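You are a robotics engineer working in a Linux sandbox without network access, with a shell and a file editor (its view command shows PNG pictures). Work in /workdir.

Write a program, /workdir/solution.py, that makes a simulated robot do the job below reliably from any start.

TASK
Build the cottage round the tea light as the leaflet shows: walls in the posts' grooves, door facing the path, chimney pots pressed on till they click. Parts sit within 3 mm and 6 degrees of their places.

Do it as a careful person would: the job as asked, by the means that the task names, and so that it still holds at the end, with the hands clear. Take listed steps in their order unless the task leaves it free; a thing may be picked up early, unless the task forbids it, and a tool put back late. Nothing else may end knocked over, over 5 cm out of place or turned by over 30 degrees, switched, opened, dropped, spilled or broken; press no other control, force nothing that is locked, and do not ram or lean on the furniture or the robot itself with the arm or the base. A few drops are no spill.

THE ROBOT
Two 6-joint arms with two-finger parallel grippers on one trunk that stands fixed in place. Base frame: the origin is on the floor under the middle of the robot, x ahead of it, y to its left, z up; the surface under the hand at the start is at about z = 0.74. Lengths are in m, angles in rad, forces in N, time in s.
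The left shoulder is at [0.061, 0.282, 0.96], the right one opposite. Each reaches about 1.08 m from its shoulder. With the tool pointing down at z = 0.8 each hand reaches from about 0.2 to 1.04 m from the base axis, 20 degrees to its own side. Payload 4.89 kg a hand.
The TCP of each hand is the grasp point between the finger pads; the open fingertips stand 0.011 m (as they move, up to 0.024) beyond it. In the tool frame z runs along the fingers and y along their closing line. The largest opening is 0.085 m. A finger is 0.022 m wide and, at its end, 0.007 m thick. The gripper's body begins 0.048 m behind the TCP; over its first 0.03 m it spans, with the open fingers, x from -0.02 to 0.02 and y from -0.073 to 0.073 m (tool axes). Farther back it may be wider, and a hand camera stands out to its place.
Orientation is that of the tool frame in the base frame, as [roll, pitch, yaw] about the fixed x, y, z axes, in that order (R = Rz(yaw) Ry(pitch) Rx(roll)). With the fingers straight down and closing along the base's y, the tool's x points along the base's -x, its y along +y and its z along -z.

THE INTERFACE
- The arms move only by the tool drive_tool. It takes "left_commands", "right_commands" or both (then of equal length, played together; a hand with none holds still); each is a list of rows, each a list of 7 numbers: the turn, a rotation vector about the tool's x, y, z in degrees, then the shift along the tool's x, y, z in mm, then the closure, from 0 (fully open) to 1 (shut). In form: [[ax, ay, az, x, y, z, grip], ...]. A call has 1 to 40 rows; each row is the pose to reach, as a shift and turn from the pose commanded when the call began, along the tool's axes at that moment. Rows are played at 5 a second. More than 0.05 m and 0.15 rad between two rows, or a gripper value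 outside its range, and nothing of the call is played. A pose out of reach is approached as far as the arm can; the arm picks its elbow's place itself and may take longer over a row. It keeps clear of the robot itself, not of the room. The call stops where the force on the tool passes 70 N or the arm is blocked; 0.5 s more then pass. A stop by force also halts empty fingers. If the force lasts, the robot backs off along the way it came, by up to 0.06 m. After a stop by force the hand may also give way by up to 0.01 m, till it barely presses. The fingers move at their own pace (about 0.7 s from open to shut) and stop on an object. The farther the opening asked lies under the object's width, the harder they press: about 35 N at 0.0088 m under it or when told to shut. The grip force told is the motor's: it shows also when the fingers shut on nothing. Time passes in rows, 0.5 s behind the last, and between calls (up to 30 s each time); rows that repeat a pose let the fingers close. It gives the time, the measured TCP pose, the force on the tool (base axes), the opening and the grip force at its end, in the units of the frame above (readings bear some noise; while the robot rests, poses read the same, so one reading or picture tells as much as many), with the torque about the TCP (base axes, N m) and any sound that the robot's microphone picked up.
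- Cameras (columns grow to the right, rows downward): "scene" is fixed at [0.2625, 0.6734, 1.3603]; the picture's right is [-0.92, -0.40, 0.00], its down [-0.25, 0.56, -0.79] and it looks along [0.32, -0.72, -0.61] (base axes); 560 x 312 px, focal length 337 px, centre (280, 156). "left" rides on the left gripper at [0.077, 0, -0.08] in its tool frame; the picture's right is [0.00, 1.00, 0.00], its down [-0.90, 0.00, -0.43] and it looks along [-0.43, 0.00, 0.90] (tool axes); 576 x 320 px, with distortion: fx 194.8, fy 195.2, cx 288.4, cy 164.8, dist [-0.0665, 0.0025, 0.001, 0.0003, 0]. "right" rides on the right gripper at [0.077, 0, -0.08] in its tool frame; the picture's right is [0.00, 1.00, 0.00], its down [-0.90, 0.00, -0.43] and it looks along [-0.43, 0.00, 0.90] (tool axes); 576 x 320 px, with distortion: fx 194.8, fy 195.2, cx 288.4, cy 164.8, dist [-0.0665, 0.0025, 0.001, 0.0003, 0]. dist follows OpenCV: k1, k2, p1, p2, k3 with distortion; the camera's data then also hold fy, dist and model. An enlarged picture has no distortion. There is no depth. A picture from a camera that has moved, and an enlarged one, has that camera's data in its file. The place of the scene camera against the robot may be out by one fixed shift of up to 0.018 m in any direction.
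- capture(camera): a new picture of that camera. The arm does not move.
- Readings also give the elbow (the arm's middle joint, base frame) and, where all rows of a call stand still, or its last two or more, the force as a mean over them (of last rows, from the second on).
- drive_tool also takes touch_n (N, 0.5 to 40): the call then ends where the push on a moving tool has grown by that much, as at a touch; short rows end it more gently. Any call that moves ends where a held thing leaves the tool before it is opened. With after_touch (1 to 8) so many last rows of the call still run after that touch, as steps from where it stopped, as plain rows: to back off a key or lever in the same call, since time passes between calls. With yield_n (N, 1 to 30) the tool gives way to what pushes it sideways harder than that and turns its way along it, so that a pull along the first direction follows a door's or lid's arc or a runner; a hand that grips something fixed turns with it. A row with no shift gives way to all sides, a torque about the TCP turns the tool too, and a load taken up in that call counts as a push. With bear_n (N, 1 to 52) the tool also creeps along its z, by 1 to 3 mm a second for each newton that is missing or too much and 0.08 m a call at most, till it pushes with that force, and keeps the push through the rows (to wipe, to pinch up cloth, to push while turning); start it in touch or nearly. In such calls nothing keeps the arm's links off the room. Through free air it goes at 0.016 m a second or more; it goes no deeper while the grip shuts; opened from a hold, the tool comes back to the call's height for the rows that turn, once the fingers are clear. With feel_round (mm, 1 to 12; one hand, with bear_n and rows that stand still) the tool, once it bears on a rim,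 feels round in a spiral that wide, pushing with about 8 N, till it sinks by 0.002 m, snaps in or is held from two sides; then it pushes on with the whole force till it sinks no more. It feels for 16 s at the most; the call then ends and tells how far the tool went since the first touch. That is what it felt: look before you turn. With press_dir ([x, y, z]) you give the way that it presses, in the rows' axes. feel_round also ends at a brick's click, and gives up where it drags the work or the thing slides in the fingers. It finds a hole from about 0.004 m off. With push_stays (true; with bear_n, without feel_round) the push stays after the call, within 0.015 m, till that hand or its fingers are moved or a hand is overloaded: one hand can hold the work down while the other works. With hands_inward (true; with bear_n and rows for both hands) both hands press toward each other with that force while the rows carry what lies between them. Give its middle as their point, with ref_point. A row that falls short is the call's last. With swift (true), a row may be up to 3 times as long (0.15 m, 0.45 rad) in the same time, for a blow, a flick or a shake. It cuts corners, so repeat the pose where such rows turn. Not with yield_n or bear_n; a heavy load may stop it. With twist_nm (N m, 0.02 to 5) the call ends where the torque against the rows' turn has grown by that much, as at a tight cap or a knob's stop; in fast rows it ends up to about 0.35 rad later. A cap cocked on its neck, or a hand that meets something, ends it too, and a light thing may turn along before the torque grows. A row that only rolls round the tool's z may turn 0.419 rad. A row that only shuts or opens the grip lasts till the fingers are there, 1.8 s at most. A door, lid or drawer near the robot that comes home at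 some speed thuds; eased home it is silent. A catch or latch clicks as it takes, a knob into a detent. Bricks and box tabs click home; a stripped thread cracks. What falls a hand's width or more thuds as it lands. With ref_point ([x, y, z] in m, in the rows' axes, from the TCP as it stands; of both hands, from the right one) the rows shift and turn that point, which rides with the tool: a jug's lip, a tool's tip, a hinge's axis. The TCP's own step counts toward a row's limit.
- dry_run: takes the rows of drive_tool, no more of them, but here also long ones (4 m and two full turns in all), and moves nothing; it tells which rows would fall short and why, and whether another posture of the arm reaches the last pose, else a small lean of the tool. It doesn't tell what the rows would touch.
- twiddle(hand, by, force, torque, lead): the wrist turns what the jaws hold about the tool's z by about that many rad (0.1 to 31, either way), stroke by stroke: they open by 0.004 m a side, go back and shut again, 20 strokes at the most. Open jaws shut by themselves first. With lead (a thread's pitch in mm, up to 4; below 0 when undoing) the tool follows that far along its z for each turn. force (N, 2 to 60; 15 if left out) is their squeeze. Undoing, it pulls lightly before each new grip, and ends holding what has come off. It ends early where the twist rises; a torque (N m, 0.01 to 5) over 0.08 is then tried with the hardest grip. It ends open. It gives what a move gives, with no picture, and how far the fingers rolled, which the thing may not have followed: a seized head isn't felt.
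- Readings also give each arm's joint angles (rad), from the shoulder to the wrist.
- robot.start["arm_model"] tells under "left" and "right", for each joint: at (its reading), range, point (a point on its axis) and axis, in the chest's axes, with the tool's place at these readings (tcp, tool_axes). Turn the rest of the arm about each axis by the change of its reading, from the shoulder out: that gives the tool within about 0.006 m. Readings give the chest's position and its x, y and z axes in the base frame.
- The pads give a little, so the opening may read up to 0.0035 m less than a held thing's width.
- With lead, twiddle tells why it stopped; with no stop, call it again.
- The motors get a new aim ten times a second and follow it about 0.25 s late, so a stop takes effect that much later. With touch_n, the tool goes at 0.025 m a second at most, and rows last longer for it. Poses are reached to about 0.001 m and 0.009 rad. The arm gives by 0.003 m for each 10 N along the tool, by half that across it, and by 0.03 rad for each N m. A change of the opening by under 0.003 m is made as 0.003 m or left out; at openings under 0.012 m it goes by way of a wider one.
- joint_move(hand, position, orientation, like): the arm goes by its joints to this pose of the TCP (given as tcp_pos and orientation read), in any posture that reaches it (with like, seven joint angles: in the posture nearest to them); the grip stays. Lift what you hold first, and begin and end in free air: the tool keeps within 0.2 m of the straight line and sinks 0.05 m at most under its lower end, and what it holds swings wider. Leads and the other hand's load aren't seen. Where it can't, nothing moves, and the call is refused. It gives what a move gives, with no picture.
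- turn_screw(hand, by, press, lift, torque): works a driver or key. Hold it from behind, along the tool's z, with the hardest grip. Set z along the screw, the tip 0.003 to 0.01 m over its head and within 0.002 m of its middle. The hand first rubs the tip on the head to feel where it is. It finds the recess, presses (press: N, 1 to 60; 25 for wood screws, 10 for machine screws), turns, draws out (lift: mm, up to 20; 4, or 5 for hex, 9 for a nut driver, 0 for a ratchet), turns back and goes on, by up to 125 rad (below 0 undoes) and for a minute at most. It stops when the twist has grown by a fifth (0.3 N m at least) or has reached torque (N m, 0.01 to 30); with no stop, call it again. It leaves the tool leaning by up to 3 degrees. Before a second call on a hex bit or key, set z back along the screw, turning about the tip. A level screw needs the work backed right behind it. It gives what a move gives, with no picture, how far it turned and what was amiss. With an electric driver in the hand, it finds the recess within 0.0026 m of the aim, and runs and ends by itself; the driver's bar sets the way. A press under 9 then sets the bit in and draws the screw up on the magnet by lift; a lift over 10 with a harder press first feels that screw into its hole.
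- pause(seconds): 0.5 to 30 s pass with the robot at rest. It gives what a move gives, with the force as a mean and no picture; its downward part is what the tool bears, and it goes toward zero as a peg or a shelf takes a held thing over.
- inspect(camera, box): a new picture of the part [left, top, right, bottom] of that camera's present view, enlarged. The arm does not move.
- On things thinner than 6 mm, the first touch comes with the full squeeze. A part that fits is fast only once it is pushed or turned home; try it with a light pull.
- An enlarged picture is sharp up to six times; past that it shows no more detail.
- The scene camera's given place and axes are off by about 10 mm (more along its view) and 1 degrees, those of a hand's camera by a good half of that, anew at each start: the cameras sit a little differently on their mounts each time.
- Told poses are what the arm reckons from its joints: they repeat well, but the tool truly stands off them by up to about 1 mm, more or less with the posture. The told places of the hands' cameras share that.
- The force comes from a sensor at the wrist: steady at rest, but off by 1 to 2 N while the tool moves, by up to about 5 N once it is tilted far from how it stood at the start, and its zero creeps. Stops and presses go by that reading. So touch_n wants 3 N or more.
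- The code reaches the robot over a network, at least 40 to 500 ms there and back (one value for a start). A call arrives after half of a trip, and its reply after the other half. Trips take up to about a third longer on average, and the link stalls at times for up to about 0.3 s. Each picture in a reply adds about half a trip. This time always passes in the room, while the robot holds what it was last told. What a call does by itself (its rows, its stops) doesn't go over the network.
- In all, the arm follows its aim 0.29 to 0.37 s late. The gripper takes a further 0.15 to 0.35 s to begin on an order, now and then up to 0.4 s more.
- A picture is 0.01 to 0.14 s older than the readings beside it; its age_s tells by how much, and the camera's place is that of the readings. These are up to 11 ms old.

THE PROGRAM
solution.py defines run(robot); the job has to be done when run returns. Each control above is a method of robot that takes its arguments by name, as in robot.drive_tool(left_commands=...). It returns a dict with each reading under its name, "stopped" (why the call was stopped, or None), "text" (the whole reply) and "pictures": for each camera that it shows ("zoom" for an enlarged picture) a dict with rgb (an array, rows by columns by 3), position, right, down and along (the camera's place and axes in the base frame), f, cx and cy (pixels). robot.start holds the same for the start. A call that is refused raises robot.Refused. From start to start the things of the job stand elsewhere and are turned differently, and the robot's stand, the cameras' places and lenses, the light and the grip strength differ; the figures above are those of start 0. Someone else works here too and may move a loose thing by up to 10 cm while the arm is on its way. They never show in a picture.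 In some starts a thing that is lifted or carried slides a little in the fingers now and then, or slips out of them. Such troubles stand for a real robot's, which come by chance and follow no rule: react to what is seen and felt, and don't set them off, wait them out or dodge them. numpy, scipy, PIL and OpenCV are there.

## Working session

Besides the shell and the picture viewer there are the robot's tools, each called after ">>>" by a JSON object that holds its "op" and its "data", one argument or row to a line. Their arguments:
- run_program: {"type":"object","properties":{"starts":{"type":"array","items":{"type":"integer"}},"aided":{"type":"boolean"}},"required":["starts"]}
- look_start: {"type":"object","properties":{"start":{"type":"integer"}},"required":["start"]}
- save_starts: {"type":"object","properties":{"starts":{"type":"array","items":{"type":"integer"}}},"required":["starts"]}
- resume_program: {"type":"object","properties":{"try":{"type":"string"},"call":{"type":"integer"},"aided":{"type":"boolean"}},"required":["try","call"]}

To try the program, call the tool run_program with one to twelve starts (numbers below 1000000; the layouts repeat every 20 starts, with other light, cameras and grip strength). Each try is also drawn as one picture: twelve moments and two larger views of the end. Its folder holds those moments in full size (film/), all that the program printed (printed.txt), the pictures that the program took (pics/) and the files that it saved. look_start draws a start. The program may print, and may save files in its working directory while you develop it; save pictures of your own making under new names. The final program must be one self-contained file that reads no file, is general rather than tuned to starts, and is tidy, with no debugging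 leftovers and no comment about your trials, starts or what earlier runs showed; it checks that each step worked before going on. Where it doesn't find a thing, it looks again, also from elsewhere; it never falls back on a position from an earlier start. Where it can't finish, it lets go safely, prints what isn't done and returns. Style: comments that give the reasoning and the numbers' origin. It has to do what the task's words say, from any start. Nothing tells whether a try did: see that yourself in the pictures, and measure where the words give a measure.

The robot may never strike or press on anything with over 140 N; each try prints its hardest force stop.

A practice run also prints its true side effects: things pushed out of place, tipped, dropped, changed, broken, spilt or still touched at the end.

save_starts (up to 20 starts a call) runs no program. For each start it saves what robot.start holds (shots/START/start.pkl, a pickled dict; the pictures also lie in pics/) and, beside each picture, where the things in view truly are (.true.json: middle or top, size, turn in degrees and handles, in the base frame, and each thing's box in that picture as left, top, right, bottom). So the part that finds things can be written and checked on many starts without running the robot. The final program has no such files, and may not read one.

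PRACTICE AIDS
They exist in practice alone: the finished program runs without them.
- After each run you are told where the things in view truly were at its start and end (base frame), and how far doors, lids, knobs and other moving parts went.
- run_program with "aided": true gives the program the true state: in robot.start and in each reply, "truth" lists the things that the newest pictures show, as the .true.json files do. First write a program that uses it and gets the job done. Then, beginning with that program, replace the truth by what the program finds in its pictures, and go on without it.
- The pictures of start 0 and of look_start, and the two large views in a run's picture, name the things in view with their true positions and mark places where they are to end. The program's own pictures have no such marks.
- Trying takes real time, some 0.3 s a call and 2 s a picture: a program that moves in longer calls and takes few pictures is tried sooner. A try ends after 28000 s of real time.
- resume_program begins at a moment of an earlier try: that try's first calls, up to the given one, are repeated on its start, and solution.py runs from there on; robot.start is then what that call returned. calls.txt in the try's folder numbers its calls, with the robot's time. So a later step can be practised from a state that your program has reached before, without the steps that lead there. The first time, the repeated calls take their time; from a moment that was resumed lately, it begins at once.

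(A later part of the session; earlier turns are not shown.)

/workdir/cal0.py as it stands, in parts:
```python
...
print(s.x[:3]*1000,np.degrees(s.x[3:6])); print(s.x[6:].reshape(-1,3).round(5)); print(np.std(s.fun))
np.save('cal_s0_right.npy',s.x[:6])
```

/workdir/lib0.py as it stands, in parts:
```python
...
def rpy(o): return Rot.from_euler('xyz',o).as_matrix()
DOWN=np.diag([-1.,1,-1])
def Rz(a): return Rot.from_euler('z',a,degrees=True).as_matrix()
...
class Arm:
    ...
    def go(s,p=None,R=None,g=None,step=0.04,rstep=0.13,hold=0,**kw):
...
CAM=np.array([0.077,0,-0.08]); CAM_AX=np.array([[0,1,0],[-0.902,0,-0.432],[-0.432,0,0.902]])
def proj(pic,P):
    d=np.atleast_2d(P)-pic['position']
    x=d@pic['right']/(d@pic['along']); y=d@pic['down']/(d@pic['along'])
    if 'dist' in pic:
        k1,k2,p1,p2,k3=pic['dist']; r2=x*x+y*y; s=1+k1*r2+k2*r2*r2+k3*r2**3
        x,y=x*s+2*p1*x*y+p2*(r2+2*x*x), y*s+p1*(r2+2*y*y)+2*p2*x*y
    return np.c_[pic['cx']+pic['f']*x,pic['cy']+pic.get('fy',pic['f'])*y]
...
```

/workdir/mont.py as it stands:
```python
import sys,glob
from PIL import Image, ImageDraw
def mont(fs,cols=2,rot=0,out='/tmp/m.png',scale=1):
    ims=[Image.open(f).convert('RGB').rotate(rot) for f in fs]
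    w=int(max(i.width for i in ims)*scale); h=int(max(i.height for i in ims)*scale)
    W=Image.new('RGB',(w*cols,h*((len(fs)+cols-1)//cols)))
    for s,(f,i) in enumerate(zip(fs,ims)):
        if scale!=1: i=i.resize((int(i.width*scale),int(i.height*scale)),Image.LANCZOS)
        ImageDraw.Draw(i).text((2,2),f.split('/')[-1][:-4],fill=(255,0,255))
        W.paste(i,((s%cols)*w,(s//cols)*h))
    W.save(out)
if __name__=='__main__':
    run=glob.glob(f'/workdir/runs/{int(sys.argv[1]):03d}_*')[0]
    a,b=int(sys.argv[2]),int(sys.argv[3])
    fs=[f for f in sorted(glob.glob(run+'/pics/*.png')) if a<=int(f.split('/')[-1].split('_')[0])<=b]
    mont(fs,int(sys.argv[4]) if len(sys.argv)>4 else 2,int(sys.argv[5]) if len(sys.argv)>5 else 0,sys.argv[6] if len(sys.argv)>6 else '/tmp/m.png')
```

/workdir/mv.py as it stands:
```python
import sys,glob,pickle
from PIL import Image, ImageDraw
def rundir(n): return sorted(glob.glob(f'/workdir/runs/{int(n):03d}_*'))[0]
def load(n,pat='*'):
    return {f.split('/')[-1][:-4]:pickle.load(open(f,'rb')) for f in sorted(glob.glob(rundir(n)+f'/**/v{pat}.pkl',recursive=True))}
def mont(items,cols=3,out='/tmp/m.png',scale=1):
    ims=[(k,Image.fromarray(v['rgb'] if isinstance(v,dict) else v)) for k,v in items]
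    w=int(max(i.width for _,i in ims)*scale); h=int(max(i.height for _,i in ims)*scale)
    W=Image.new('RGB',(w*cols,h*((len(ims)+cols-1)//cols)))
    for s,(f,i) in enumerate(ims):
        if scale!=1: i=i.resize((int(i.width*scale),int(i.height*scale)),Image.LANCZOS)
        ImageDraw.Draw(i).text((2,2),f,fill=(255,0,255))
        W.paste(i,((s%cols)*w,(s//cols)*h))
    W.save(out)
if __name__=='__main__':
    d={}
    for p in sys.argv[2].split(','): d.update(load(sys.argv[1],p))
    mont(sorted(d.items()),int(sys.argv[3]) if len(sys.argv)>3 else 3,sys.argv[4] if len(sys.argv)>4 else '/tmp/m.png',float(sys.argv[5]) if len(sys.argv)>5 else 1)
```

>>> {"op": "run_program", "data": {
  "starts": [0]
}}

```text
start 0: the program ran to its end; ended at 125 s after 108 calls; force stops 0; side effects: cottage roof is still touched; picture: runs/005_start0/film.png
truly, at the start (base frame, m): battery tea light middle [0.729, -0.184, 0.769], turned -36.0 degrees; grooved corner post middle [0.53, -0.13, 0.796], turned -90.0 degrees; grooved corner post middle [0.588, -0.13, 0.796], turned 0.0 degrees; grooved corner post middle [0.646, -0.13, 0.796], turned -180.0 degrees; grooved corner post middle [0.704, -0.13, 0.796], turned -90.0 degrees; plain wall middle [0.665, 0.168, 0.788], turned -90.0 degrees; window wall middle [0.51, 0.168, 0.788], turned -90.0 degrees; window wall middle [0.73, 0.168, 0.788], turned -90.0 degrees; door wall middle [0.585, 0.168, 0.788], turned -90.0 degrees; cottage roof middle [0.511, 0.309, 0.787], turned 50.0 degrees; fir tree middle [0.466, -0.346, 0.786], turned 101.0 degrees; chimney pot middle [0.531, -0.209, 0.762], turned 57.0 degrees; chimney pot middle [0.658, -0.096, 0.762], turned 163.0 degrees; folded blue t-shirt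 middle [0.58, 0.55, 0.771], turned -89.0 degrees; cottage base middle [0.62, 0.01, 0.761], turned -90.0 degrees; cottage project board middle [0.62, 0.01, 0.751], turned -90.0 degrees
truly, at the end (base frame, m): battery tea light middle [0.729, -0.184, 0.769], turned -36.0 degrees; grooved corner post middle [0.53, -0.13, 0.796], turned -90.0 degrees; grooved corner post middle [0.588, -0.13, 0.796], turned 0.0 degrees; grooved corner post middle [0.646, -0.13, 0.796], turned -180.0 degrees; grooved corner post middle [0.704, -0.13, 0.796], turned -90.0 degrees; plain wall middle [0.665, 0.168, 0.788], turned -90.0 degrees; window wall middle [0.51, 0.168, 0.788], turned -90.0 degrees; window wall middle [0.73, 0.168, 0.788], turned -90.0 degrees; door wall middle [0.585, 0.169, 0.788], turned -90.0 degrees; cottage roof middle [0.551, 0.131, 1.025], turned 90.0 degrees; chimney pot middle [0.531, -0.209, 0.762], turned 57.0 degrees; chimney pot middle [0.658, -0.096, 0.762], turned 163.0 degrees; cottage base middle [0.62, 0.01, 0.761], turned -90.0 degrees; cottage project board middle [0.62, 0.01, 0.751], turned -90.0 degrees; cottage leaflet middle [0.871, 0.01, 0.873], turned -90.0 degrees
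 along as the tool got [0.5304, -0.209, 0.7773] [3.14, 0.0, 3.14] F [-0.1, 0.0, 0.3] T [0.0, -0.04, 0.0] gap 0.018 35.1 {'stopped in row 1 (right hand)': "the force on the tool changed by as much as was asked; the commanded pose now lies on the row's line, as far along as the tool got"}
56.3 None [0.466, -0.3463, 0.795] [-3.138, -0.002, -2.953] F [-0.3, -0.1, -0.3] T [-0.01, -0.03, 0.01] gap 0.06 0.0 {}
57.9 None [0.4661, -0.3463, 0.795] [-3.138, 0.0, -2.953] F [0.0, 0.1, -0.3] T [-0.04, 0.0, 0.02] gap 0.0281 35.1 {}
59.6 None [0.4657, -0.3459, 0.9804] [-3.138, 0.0, -2.953] F [-0.2, 0.1, -0.3] T [-0.02, -0.01, 0.0] gap 0.0281 34.3 {}
61.9 None [0.551, -0.0994, 1.0799] [-3.138, -0.002, -3.14] F [-0.5, -0.6, -0.4] T [0.07, -0.06, 0.0] gap 0.0281 34.8 {}
80.3 None [0.5504, -0.061, 1.0503] [3.133, 1.274, -1.583] F [-2.3, -1.0, 0.5] T [0.1, -0.24, -0.43] gap 0.0848 0.0 {}
85.5 None [0.5843, 0.1678, 0.8284] [3.138, -0.002, -1.574] F [-0.2, -0.5, 0.5] T [0.07, -0.03, 0.01] gap 0.0296 0.0 {}
86.8 None [0.5844, 0.1678, 0.8284] [3.138, -0.002, -1.565] F [0.3, -0.4, 0.3] T [0.05, 0.01, 0.0] gap 0.0041 31.3 {}
88.3 None [0.5845, 0.1682, 0.9808] [3.138, -0.002, -1.565] F [0.2, -0.6, -0.6] T [0.08, 0.03, -0.01] gap 0.0041 31.1 {}
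91.8 None [0.5501, 0.1002, 1.0802] [-3.142, 0.0, -3.14] F [0.4, -0.1, -0.5] T [0.0, 0.07, -0.01] gap 0.0041 30.9 {}
96.0 None [0.5502, 0.1002, 1.0798] [3.14, 0.0, -1.573] F [0.0, -0.3, -0.3] T [0.02, 0.0, -0.01] gap 0.0041 31.1 {}
101.8 stopped in row 1 (left hand): the force on the tool changed by as much as was asked; the commanded pose now lies on the row's line, as far along as the tool got [0.5846, 0.1683, 0.8284] [3.14, 0.0, -1.574] F [0.0, -0.3, 1.0] T [0.01, 0.01, 0.01] gap 0.0041 30.2 {'stopped in row 1 (left hand)': "the force on the tool changed by as much as was asked; the commanded pose now lies on the row's line, as far along as the tool got"}
110.9 None [0.5103, 0.3083, 0.8255] [-3.14, -0.003, 2.449] F [0.1, -0.3, 0.4] T [0.04, 0.02, 0.01] gap 0.0399 0.1 {}
112.4 None [0.5103, 0.3083, 0.8256] [-3.14, -0.003, 2.449] F [-0.2, -0.2, 0.4] T [0.09, -0.03, -0.02] gap 0.0139 34.4 {}
113.9 None [0.5107, 0.3087, 0.9792] [-3.14, -0.003, 2.449] F [-0.1, -0.4, -0.8] T [0.06, -0.02, 0.0] gap 0.0139 35.1 {}
116.0 None [0.5498, 0.0997, 1.0796] [-3.138, -0.002, -3.137] F [0.4, 0.0, -1.0] T [-0.01, 0.06, 0.0] gap 0.0139 34.3 {}
120.2 None [0.5501, 0.0998, 1.0796] [-3.14, -0.002, -1.567] F [-0.1, -0.3, -1.1] T [0.04, 0.0, 0.01] gap 0.0139 34.7 {}
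```

```bash
cd /workdir; grep -v centre runs/005_start0/printed.txt | cut -c1-200 | head -16; python3 mv.py 5 '*grip*_z*,*grip_own*,*post*_z*,*post_peg*' 3; python3 mv.py 5 '*pot*_z*,*tree*_z*,*wall*_z*,*wall_foot*' 3 /tmp/m2.png;  python3 mv.py 5 '*roof*_z*' 3 /tmp/m3.png
```

```text
3.7 None [0.5501, 0.0382, 1.0639] [3.138, 1.208, 1.567] F [-1.5, 1.6, 2.0] T [0.1, -0.09, 0.18] gap 0.0852 0.2 {}
8.6 None [0.5499, -0.0999, 1.0501] [-3.14, -0.002, -1.572] F [-0.1, -0.2, 0.0] T [0.01, -0.02, 0.0] gap 0.0503 0.1 {}
10.4 None [0.5499, -0.0999, 1.0501] [-3.14, -0.002, -1.572] F [0.2, -0.1, -0.1] T [0.0, 0.01, -0.01] gap 0.0304 0.1 {}
12.4 None [0.5499, -0.0999, 1.0501] [-3.14, -0.002, -1.572] F [0.1, -0.2, -0.2] T [0.03, 0.02, 0.0] gap 0.0 26.1 {}
19.4 None [0.5299, -0.1301, 0.8386] [3.14, 0.004, -3.14] F [0.3, 0.0, 0.2] T [0.0, 0.06, 0.0] gap 0.0399 0.0 {}
20.9 None [0.53, -0.13, 0.8386] [3.14, 0.004, -3.14] F [0.2, 0.1, 0.1] T [0.0, 0.03, 0.0] gap 0.018 34.9 {}
22.4 None [0.5296, -0.1303, 0.9804] [3.14, 0.004, -3.14] F [0.1, 0.2, -1.0] T [-0.03, 0.02, 0.01] gap 0.018 34.8 {}
23.9 None [0.5497, -0.1001, 1.0798] [-3.14, 0.0, -3.14] F [-0.3, -0.3, -0.5] T [0.03, -0.02, 0.0] gap 0.018 34.7 {}
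29.5 stopped in row 1 (right hand): the force on the tool changed by as much as was asked; the commanded pose now lies on the row's line, as far along as the tool got [0.5304, -0.1302, 0.8387] [-3.14,
35.9 None [0.5308, -0.2092, 0.7778] [-3.14, 0.002, -3.14] F [0.3, -0.1, 0.0] T [0.01, 0.05, 0.0] gap 0.0399 0.2 {}
37.2 None [0.5308, -0.2092, 0.7776] [-3.14, 0.002, -3.14] F [-0.2, -0.3, 0.1] T [0.04, -0.02, 0.01] gap 0.018 35.0 {}
39.1 None [0.531, -0.2086, 0.9798] [-3.14, 0.002, -3.14] F [-0.3, -0.4, -0.6] T [0.06, -0.04, 0.0] gap 0.018 34.8 {}
40.9 None [0.5499, -0.0999, 1.0798] [-3.14, 0.002, -3.14] F [-0.2, -0.2, -0.3] T [0.03, -0.03, 0.01] gap 0.018 35.0 {}
49.7 stopped in row 1 (right hand): the force on the tool changed by as much as was asked; the commanded pose now lies on the row's line, as far along as the tool got [0.5304, -0.209, 0.7773] [3.14, 0
56.3 None [0.466, -0.3463, 0.795] [-3.138, -0.002, -2.953] F [-0.3, -0.1, -0.3] T [-0.01, -0.03, 0.01] gap 0.06 0.0 {}
57.9 None [0.4661, -0.3463, 0.795] [-3.138, 0.0, -2.953] F [0.0, 0.1, -0.3] T [-0.04, 0.0, 0.02] gap 0.0281 35.1 {}
```

View /tmp/m.png

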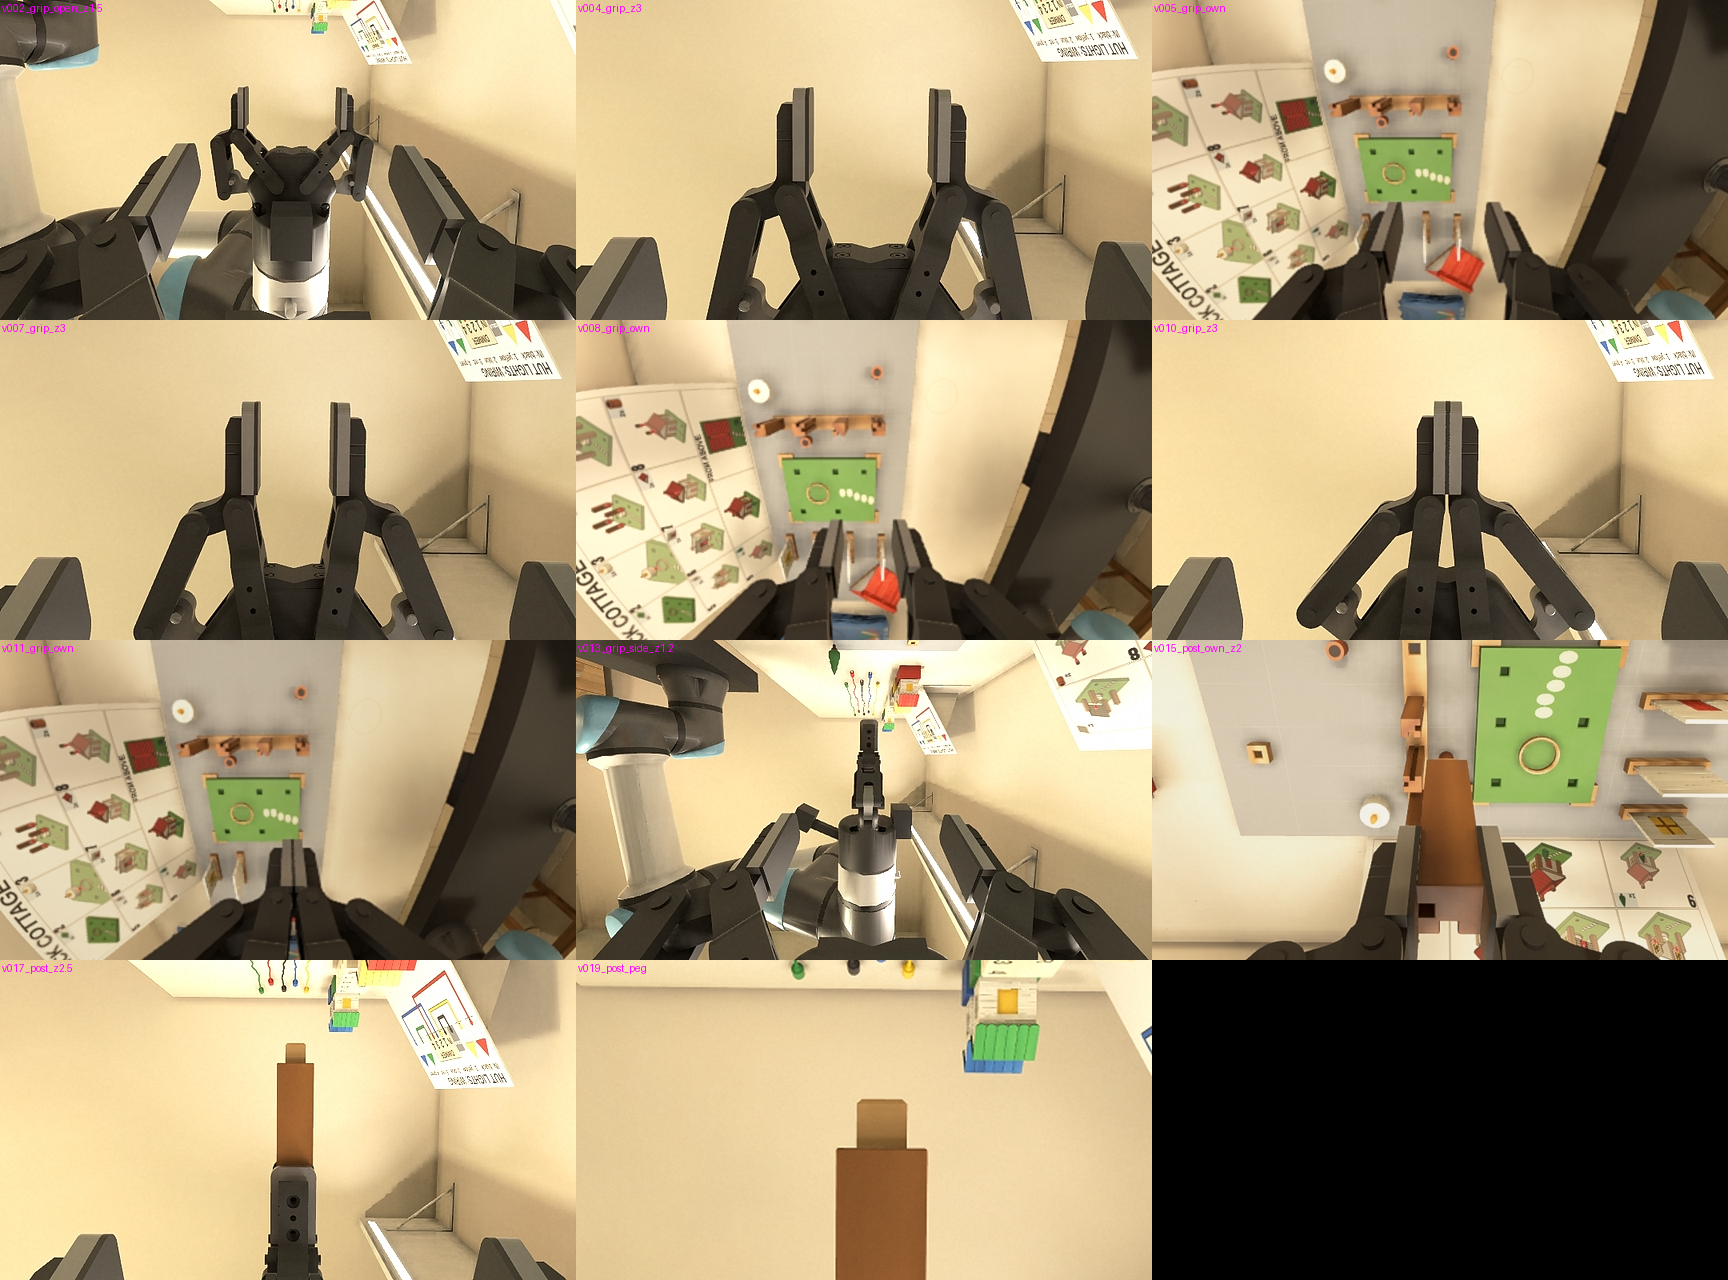

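View /tmp/m2.png

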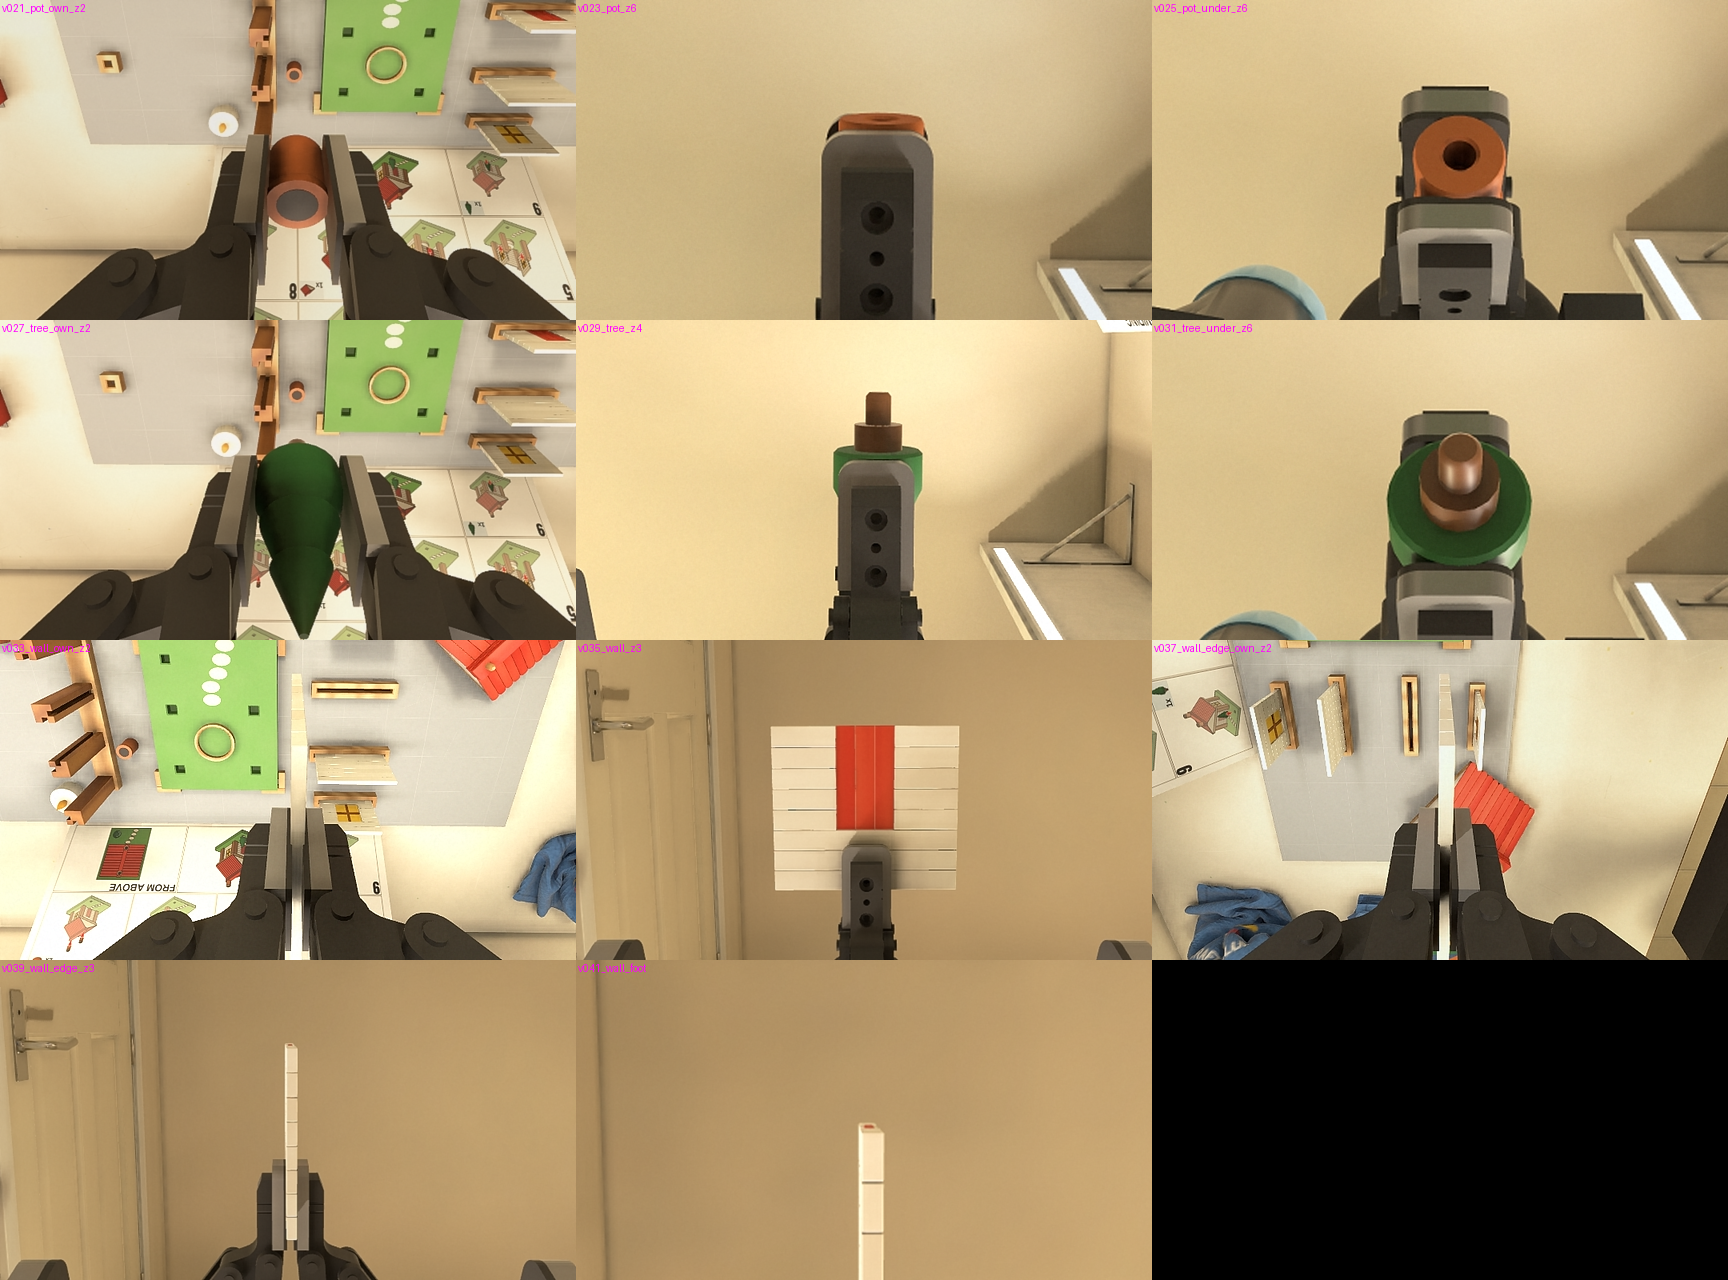

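View /tmp/m3.png

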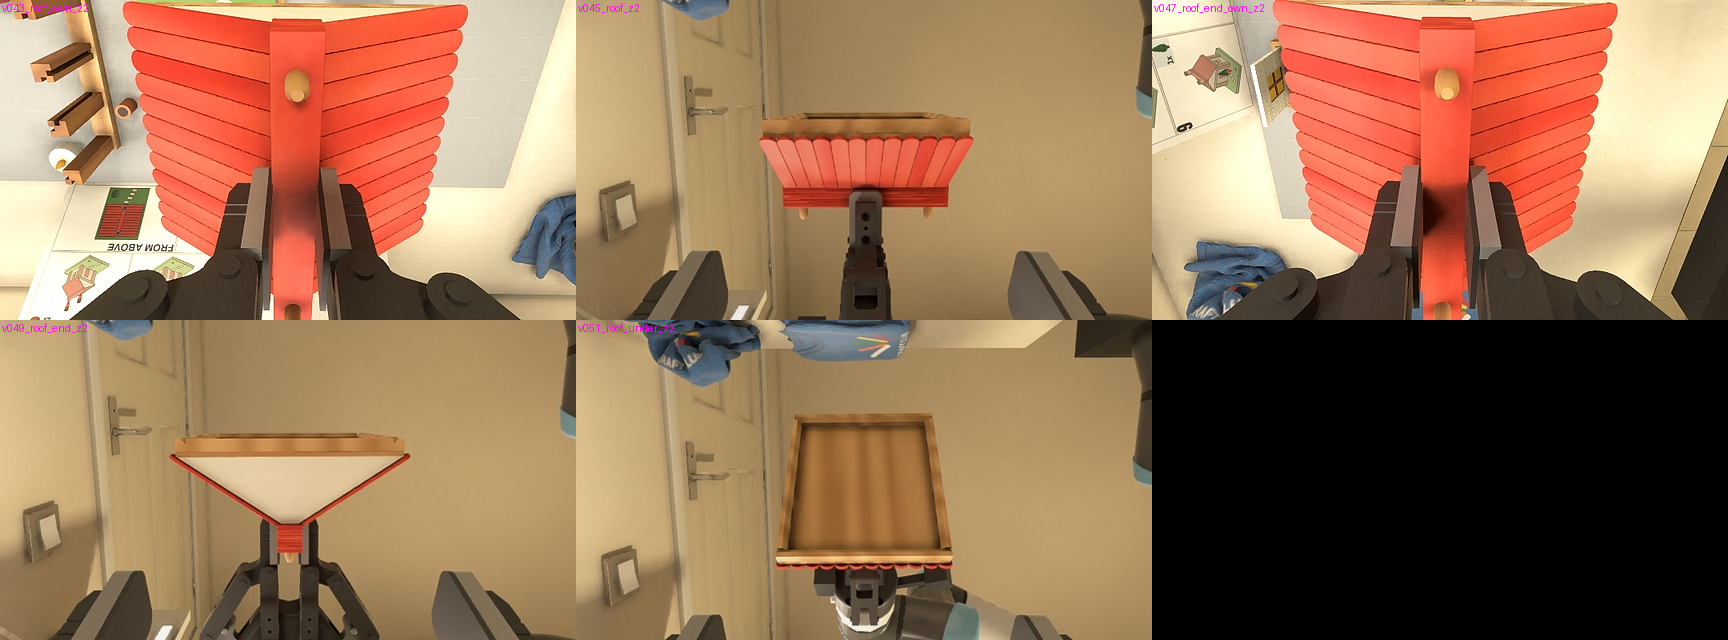

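```bash
cd /workdir
cat > meas.py <<'EOF'
import numpy as np, cv2
from mv import *
from lib0 import *
def ortho(p,O,ex,ey,w,h,s=8):
    """resample picture on plane O+a*ex+b*ey, a in +-w, b in h range (mm); grid 10mm"""
    a=np.arange(-w*s,w*s)/s/1000; b=np.arange(h[1]*s,h[0]*s,-1)/s/1000
    A,B=np.meshgrid(a,b); P=np.array(O)+A.reshape(-1,1)*np.array(ex)+B.reshape(-1,1)*np.array(ey)
    uv=(proj(p,P)-0.5).reshape(*A.shape,2).astype(np.float32)
    im=cv2.remap(p['rgb'],uv[...,0],uv[...,1],cv2.INTER_CUBIC).copy()
    for k in range(-w//10*10,w+1,10):
        x=int((k+w)*s); cv2.line(im,(x,0),(x,im.shape[0]),(0,160,255),1); cv2.putText(im,str(k),(x+2,22),0,0.4,(255,0,255),1)
    for k in range(h[0]//10*10,h[1]+1,10):
        y=int((h[1]-k)*s); cv2.line(im,(0,y),(im.shape[1],y),(0,160,255),1); cv2.putText(im,str(k),(2,y-2),0,0.4,(255,0,255),1)
    return im
def corr(p,x):
    q=dict(p); Rc=np.c_[p['right'],p['down'],p['along']]
    q['position']=p['position']+Rc@x[:3]; Rn=Rc@Rot.from_rotvec(x[3:6]).as_matrix()
    q['right'],q['down'],q['along']=Rn.T; return q
if __name__=='__main__':
    d=load(5); x=np.load('cal_s0_right.npy')
    ims=[ortho(corr(d['v049_roof_end_z2'],x),[0.55,0.1-0.055,1.08],[1,0,0],[0,0,1],75,(-85,5),6),
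     ortho(corr(d['v045_roof_z2'],x),[0.55,0.1-0.007,1.08],[1,0,0],[0,0,1],75,(-85,5),6),
     ortho(d['v013_grip_side_z1.2'],[0.55,-0.1,1.0],[1,0,0],[0,0,1],125,(-30,200),3.6),
     ortho(d['v002_grip_open_z1.5'],[0.55,-0.1,1.05],[1,0,0],[0,0,1],125,(-30,200),3.6)]
    W=np.zeros((540+828,1800,3),np.uint8)
    for im,(x,y) in zip(ims,[(0,0),(900,0),(0,540),(900,540)]): W[y:y+im.shape[0],x:x+im.shape[1]]=im[:W.shape[0]-y,:900]
    Image.fromarray(W).save('/tmp/m.png')
EOF
python3 meas.py
```

```text
(no output)
```

View /tmp/m.png

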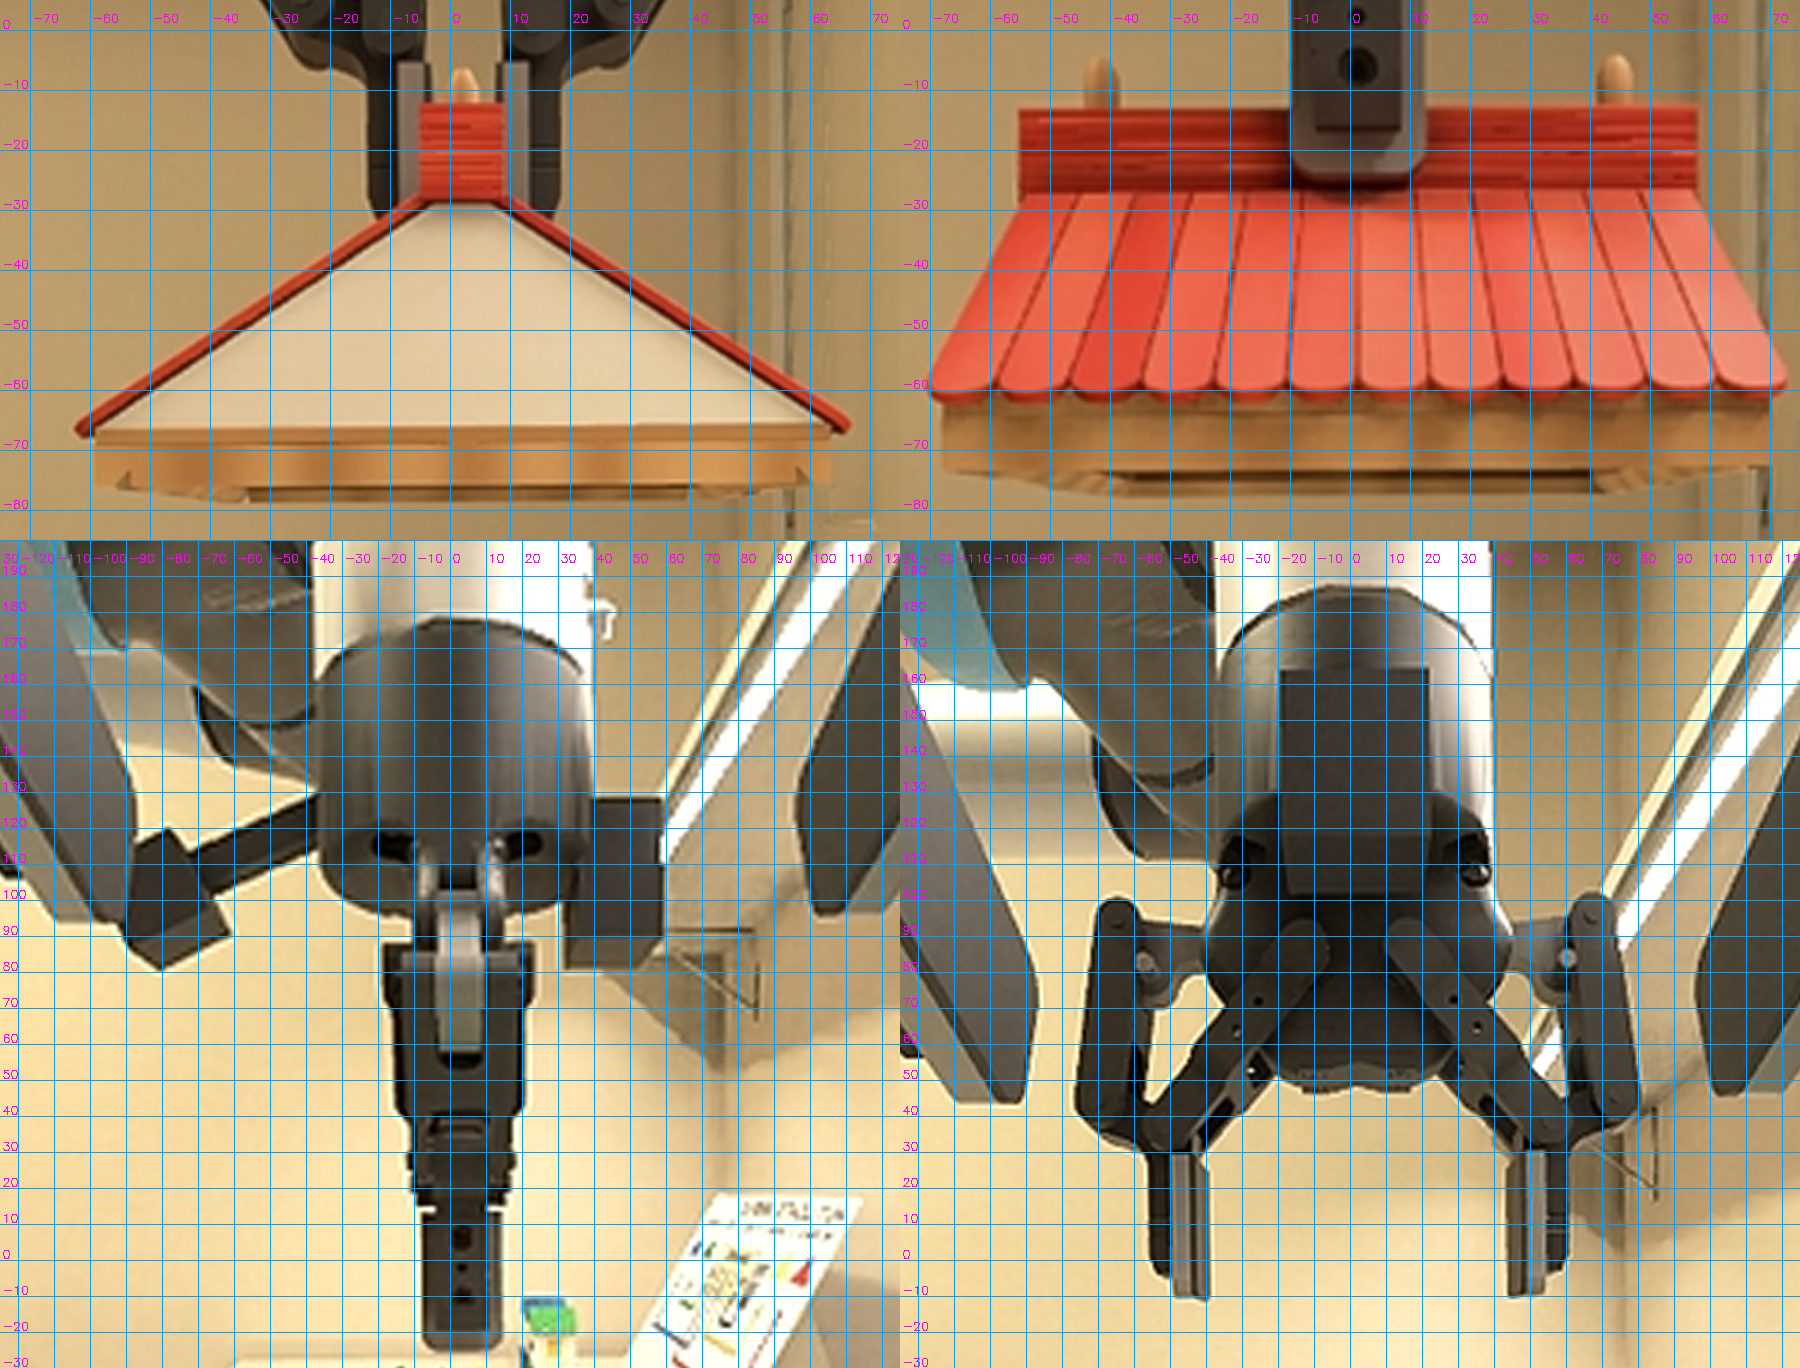

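```bash
cd /workdir; df -h . | tail -1
cat > prog.py <<'EOF'
def run(robot):
    L=Arm(robot,'left'); R=Arm(robot,'right')
    R.go([0.5,-0.4,1.1])
    def err(p,Rm):
        r=L.last; e=(np.array(r['left_tcp_pos'])-p); w=Rot.from_matrix(rpy(r['left_orientation'])@Rm.T).as_rotvec()
        return e,w
    def pr(tag,p,Rm):
        e,w=err(p,Rm); print(tag,L.last['t'],(e*1000).round(1),(w*1000).round(1),L.last['left_wrist_force'])
    for p,yaw in (([0.65,0.05,0.95],0),([0.8,-0.05,0.93],90),([0.7,0.1,0.93],-90)):
        p=np.array(p); Rm=Rz(yaw)@DOWN
        L.go(p,Rm); pr('arrive',p,Rm)
        L.last=robot.pause(seconds=1); pr('pause',p,Rm)
        pic=robot.capture(camera='left')['pictures']['left']
        Rt=np.c_[pic['right'],pic['down'],pic['along']]@np.array([[0,1,0],[-0.902,0,-0.4317],[-0.4317,0,0.902]])
        print('  cam',((pic['position']-Rt@CAM-p)*1000).round(1),(Rot.from_matrix(Rt@Rm.T).as_rotvec()*1000).round(1))
        for k in range(4):
            e,w=err(p,Rm); L.go(L.p-e,Rot.from_rotvec(-w).as_matrix()@L.R); pr(' corr',p,Rm)
        for k in range(4):
            p=p-[0,0,0.003]; L.go(L.p-[0,0,0.003],step=0.001); pr(' down3',p,Rm)
        p=p-[0,0,0.04]; L.go(L.p-[0,0,0.04],step=0.005); pr(' down40',p,Rm)
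        for k in range(5):
            p=p+[0,0.0002,0]; L.go(L.p+[0,0.0002,0]); pr(' y+.2',p,Rm)
        for k in range(5):
            Rm=Rz(-0.15)@Rm; L.go(R=Rz(-0.15)@L.R); pr(' yaw-2.6',p,Rm)
    print(robot.dry_run(left_commands=[[0,0,0,-500,0,0,0]]))
    print(robot.inspect(camera='left',box=[0,0,576,320])['pictures']['zoom'] | {'rgb':0})
    print(robot.inspect(camera='left',box=[10.5,20.5,60.5,50.5])['pictures']['zoom'] | {'rgb':0})
EOF
cat lib0.py prog.py > solution.py
```

```text
/dev/vda        252G  1.5G   80G   2% /
```

>>> {"op": "run_program", "data": {
  "starts": [0]
}}

```text
start 0: the program ran to its end; ended at 83 s after 70 calls; force stops 0; side effects: none; picture: runs/006_start0/film.png
truly, at the start (base frame, m): battery tea light middle [0.729, -0.184, 0.769], turned -36.0 degrees; grooved corner post middle [0.53, -0.13, 0.796], turned -90.0 degrees; grooved corner post middle [0.588, -0.13, 0.796], turned 0.0 degrees; grooved corner post middle [0.646, -0.13, 0.796], turned -180.0 degrees; grooved corner post middle [0.704, -0.13, 0.796], turned -90.0 degrees; plain wall middle [0.665, 0.168, 0.788], turned -90.0 degrees; window wall middle [0.51, 0.168, 0.788], turned -90.0 degrees; window wall middle [0.73, 0.168, 0.788], turned -90.0 degrees; door wall middle [0.585, 0.168, 0.788], turned -90.0 degrees; cottage roof middle [0.511, 0.309, 0.787], turned 50.0 degrees; fir tree middle [0.466, -0.346, 0.786], turned 101.0 degrees; chimney pot middle [0.531, -0.209, 0.762], turned 57.0 degrees; chimney pot middle [0.658, -0.096, 0.762], turned 163.0 degrees; folded blue t-shirt middle [0.58, 0.55, 0.771], turned -89.0 degrees; cottage base middle [0.62, 0.01, 0.761], turned -90.0 degrees; cottage project board middle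 [0.62, 0.01, 0.751], turned -90.0 degrees
truly, at the end (base frame, m): battery tea light middle [0.729, -0.184, 0.769], turned -36.0 degrees; grooved corner post middle [0.53, -0.13, 0.796], turned -90.0 degrees; grooved corner post middle [0.588, -0.13, 0.796], turned 0.0 degrees; grooved corner post middle [0.646, -0.13, 0.796], turned -180.0 degrees; grooved corner post middle [0.704, -0.13, 0.796], turned -90.0 degrees; plain wall middle [0.665, 0.168, 0.788], turned -90.0 degrees; window wall middle [0.51, 0.168, 0.788], turned -90.0 degrees; window wall middle [0.73, 0.168, 0.788], turned -90.0 degrees; door wall middle [0.585, 0.168, 0.788], turned -90.0 degrees; cottage roof middle [0.511, 0.309, 0.787], turned 50.0 degrees; fir tree middle [0.466, -0.346, 0.786], turned 101.0 degrees; chimney pot middle [0.531, -0.209, 0.762], turned 57.0 degrees; chimney pot middle [0.658, -0.096, 0.762], turned 163.0 degrees; cottage base middle [0.62, 0.01, 0.761], turned -90.0 degrees; cottage project board middle [0.62, 0.01, 0.751], turned -90.0 degrees; cottage leaflet middle [0.875, 0.01, 0.873], turned -90.0 degrees
.6 2.4] [-1.5, 0.5, 2.8]
 yaw-2.6 51.3 [-0.3 -0.5  1.5] [2.  0.6 5. ] [-1.6, 0.5, 2.7]
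 yaw-2.6 52.2 [-0.3 -0.6  1.5] [-2.   3.6 -0.4] [-1.5, 0.2, 2.9]
 yaw-2.6 53.1 [-0.4 -0.6  1.4] [-2.   3.6  2.3] [-1.6, 0.0, 2.8]
 yaw-2.6 54.1 [-0.4 -0.6  1.4] [-2.   3.6  4.9] [-1.9, 0.0, 2.7]
arrive 59.8 [0.3 0.5 0.2] [ 4.  -1.6  0.2] [0.6, 0.1, 0.3]
pause 61.4 [0.3 0.2 0.1] [ 4.  -1.6  2.2] [0.6, 0.0, 0.2]
  cam [1.3 0.5 0.1] [ 5.1 -3.1  2.7]
 corr 62.5 [-0.5 -0.2  0.3] [-7.   1.6 -4.8] [0.2, -0.3, -0.3]
 corr 63.4 [ 0.3  0.2 -0.9] [2.  4.6 3.2] [0.0, -0.4, 0.0]
 corr 64.3 [-0.6 -0.2  0.6] [-1.  -7.6  3.2] [0.1, -0.2, 0.2]
 corr 65.2 [ 0.7  0.2 -0.2] [ 2.   5.6 -4.8] [0.3, -0.2, 0.0]
 down3 66.7 [0.6 0.1 0. ] [ 2.   5.6 -4.8] [0.2, -0.3, 0.3]
 down3 68.2 [ 0.7  0.1 -0.1] [ 2.   5.6 -4.8] [0.1, -0.2, 0.6]
 down3 69.8 [0.4 0.2 0.1] [ 2.   5.6 -4.8] [-0.1, -0.2, 0.4]
 down3 71.3 [ 0.5  0.  -0.2] [ 2.   5.6 -4.8] [0.1, 0.3, 0.2]
 down40 73.8 [ 0.8  0.2 -0.4] [ 2.   5.6 -4.8] [0.0, -0.5, 0.2]
 y+.2 74.7 [ 0.8 -0.  -0.3] [ 2.   5.6 -4.8] [-0.1, -0.5, 0.2]
 y+.2 75.6 [ 0.8 -0.2 -0.4] [ 2.   5.6 -4.8] [-0.1, -0.5, 0.1]
 y+.2 76.5 [ 0.5  0.5 -0.3] [ 2.   5.6 -4.8] [0.1, -0.5, 0.0]
 y+.2 77.5 [ 0.5  0.2 -0.2] [ 2.   5.6 -4.8] [0.1, -0.5, 0.0]
 y+.2 78.4 [ 0.5 -0.  -0.2] [ 2.   5.6 -4.8] [0.3, -0.7, -0.1]
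 yaw-2.6 79.3 [ 0.5 -0.  -0.2] [ 2.   5.6 -2.2] [0.1, -0.6, -0.3]
 yaw-2.6 80.2 [ 0.5 -0.  -0.2] [2.  5.6 0.4] [0.0, -0.7, 0.0]
 yaw-2.6 81.1 [ 0.5 -0.  -0.2] [ 2.1  5.6 -5.9] [-0.2, -0.6, 0.0]
 yaw-2.6 82.0 [ 0.5 -0.  -0.2] [ 2.1  5.6 -3.3] [-0.2, -0.5, 0.2]
 yaw-2.6 82.9 [ 0.5 -0.  -0.2] [ 2.1  5.6 -0.7] [0.0, -0.4, -0.1]
{'stopped': None, 'text': 'left hand would fall short: row 1 (row 1: joint 3 at its end (1 is at the shoulder); short by 0.165 m and 0.0 rad; no clear posture reaches the last pose from here)', 'left hand would fall short': 'row 1 (row 1: joint 3 at its end (1 is at the shoulder); short by 0.165 m and 0.0 rad; no clear posture reaches the last pose from here)', 'pictures': {}}
{'position': array([0.7027, 0.1783, 0.9582]), 'right': array([ 0.9999, -0.0134, -0.0034]), 'down': array([-0.0107, -0.9036,  0.4284]), 'along': array([-0.0088, -0.4283, -0.9036]), 'f': 131.4, 'cx': 291.5, 'cy': 169.8, 'age_s': 0.027, 'rgb': 0}
{'position': array([0.7027, 0.1783, 0.9582]), 'right': array([ 0.9999, -0.0135, -0.0034]), 'down': array([-0.0107, -0.9036,  0.4284]), 'along': array([-0.0088, -0.4283, -0.9036]), 'f': 985.8, 'cx': 1918.9, 'cy': 997.1, 'age_s': 0.034, 'rgb': 0}
```

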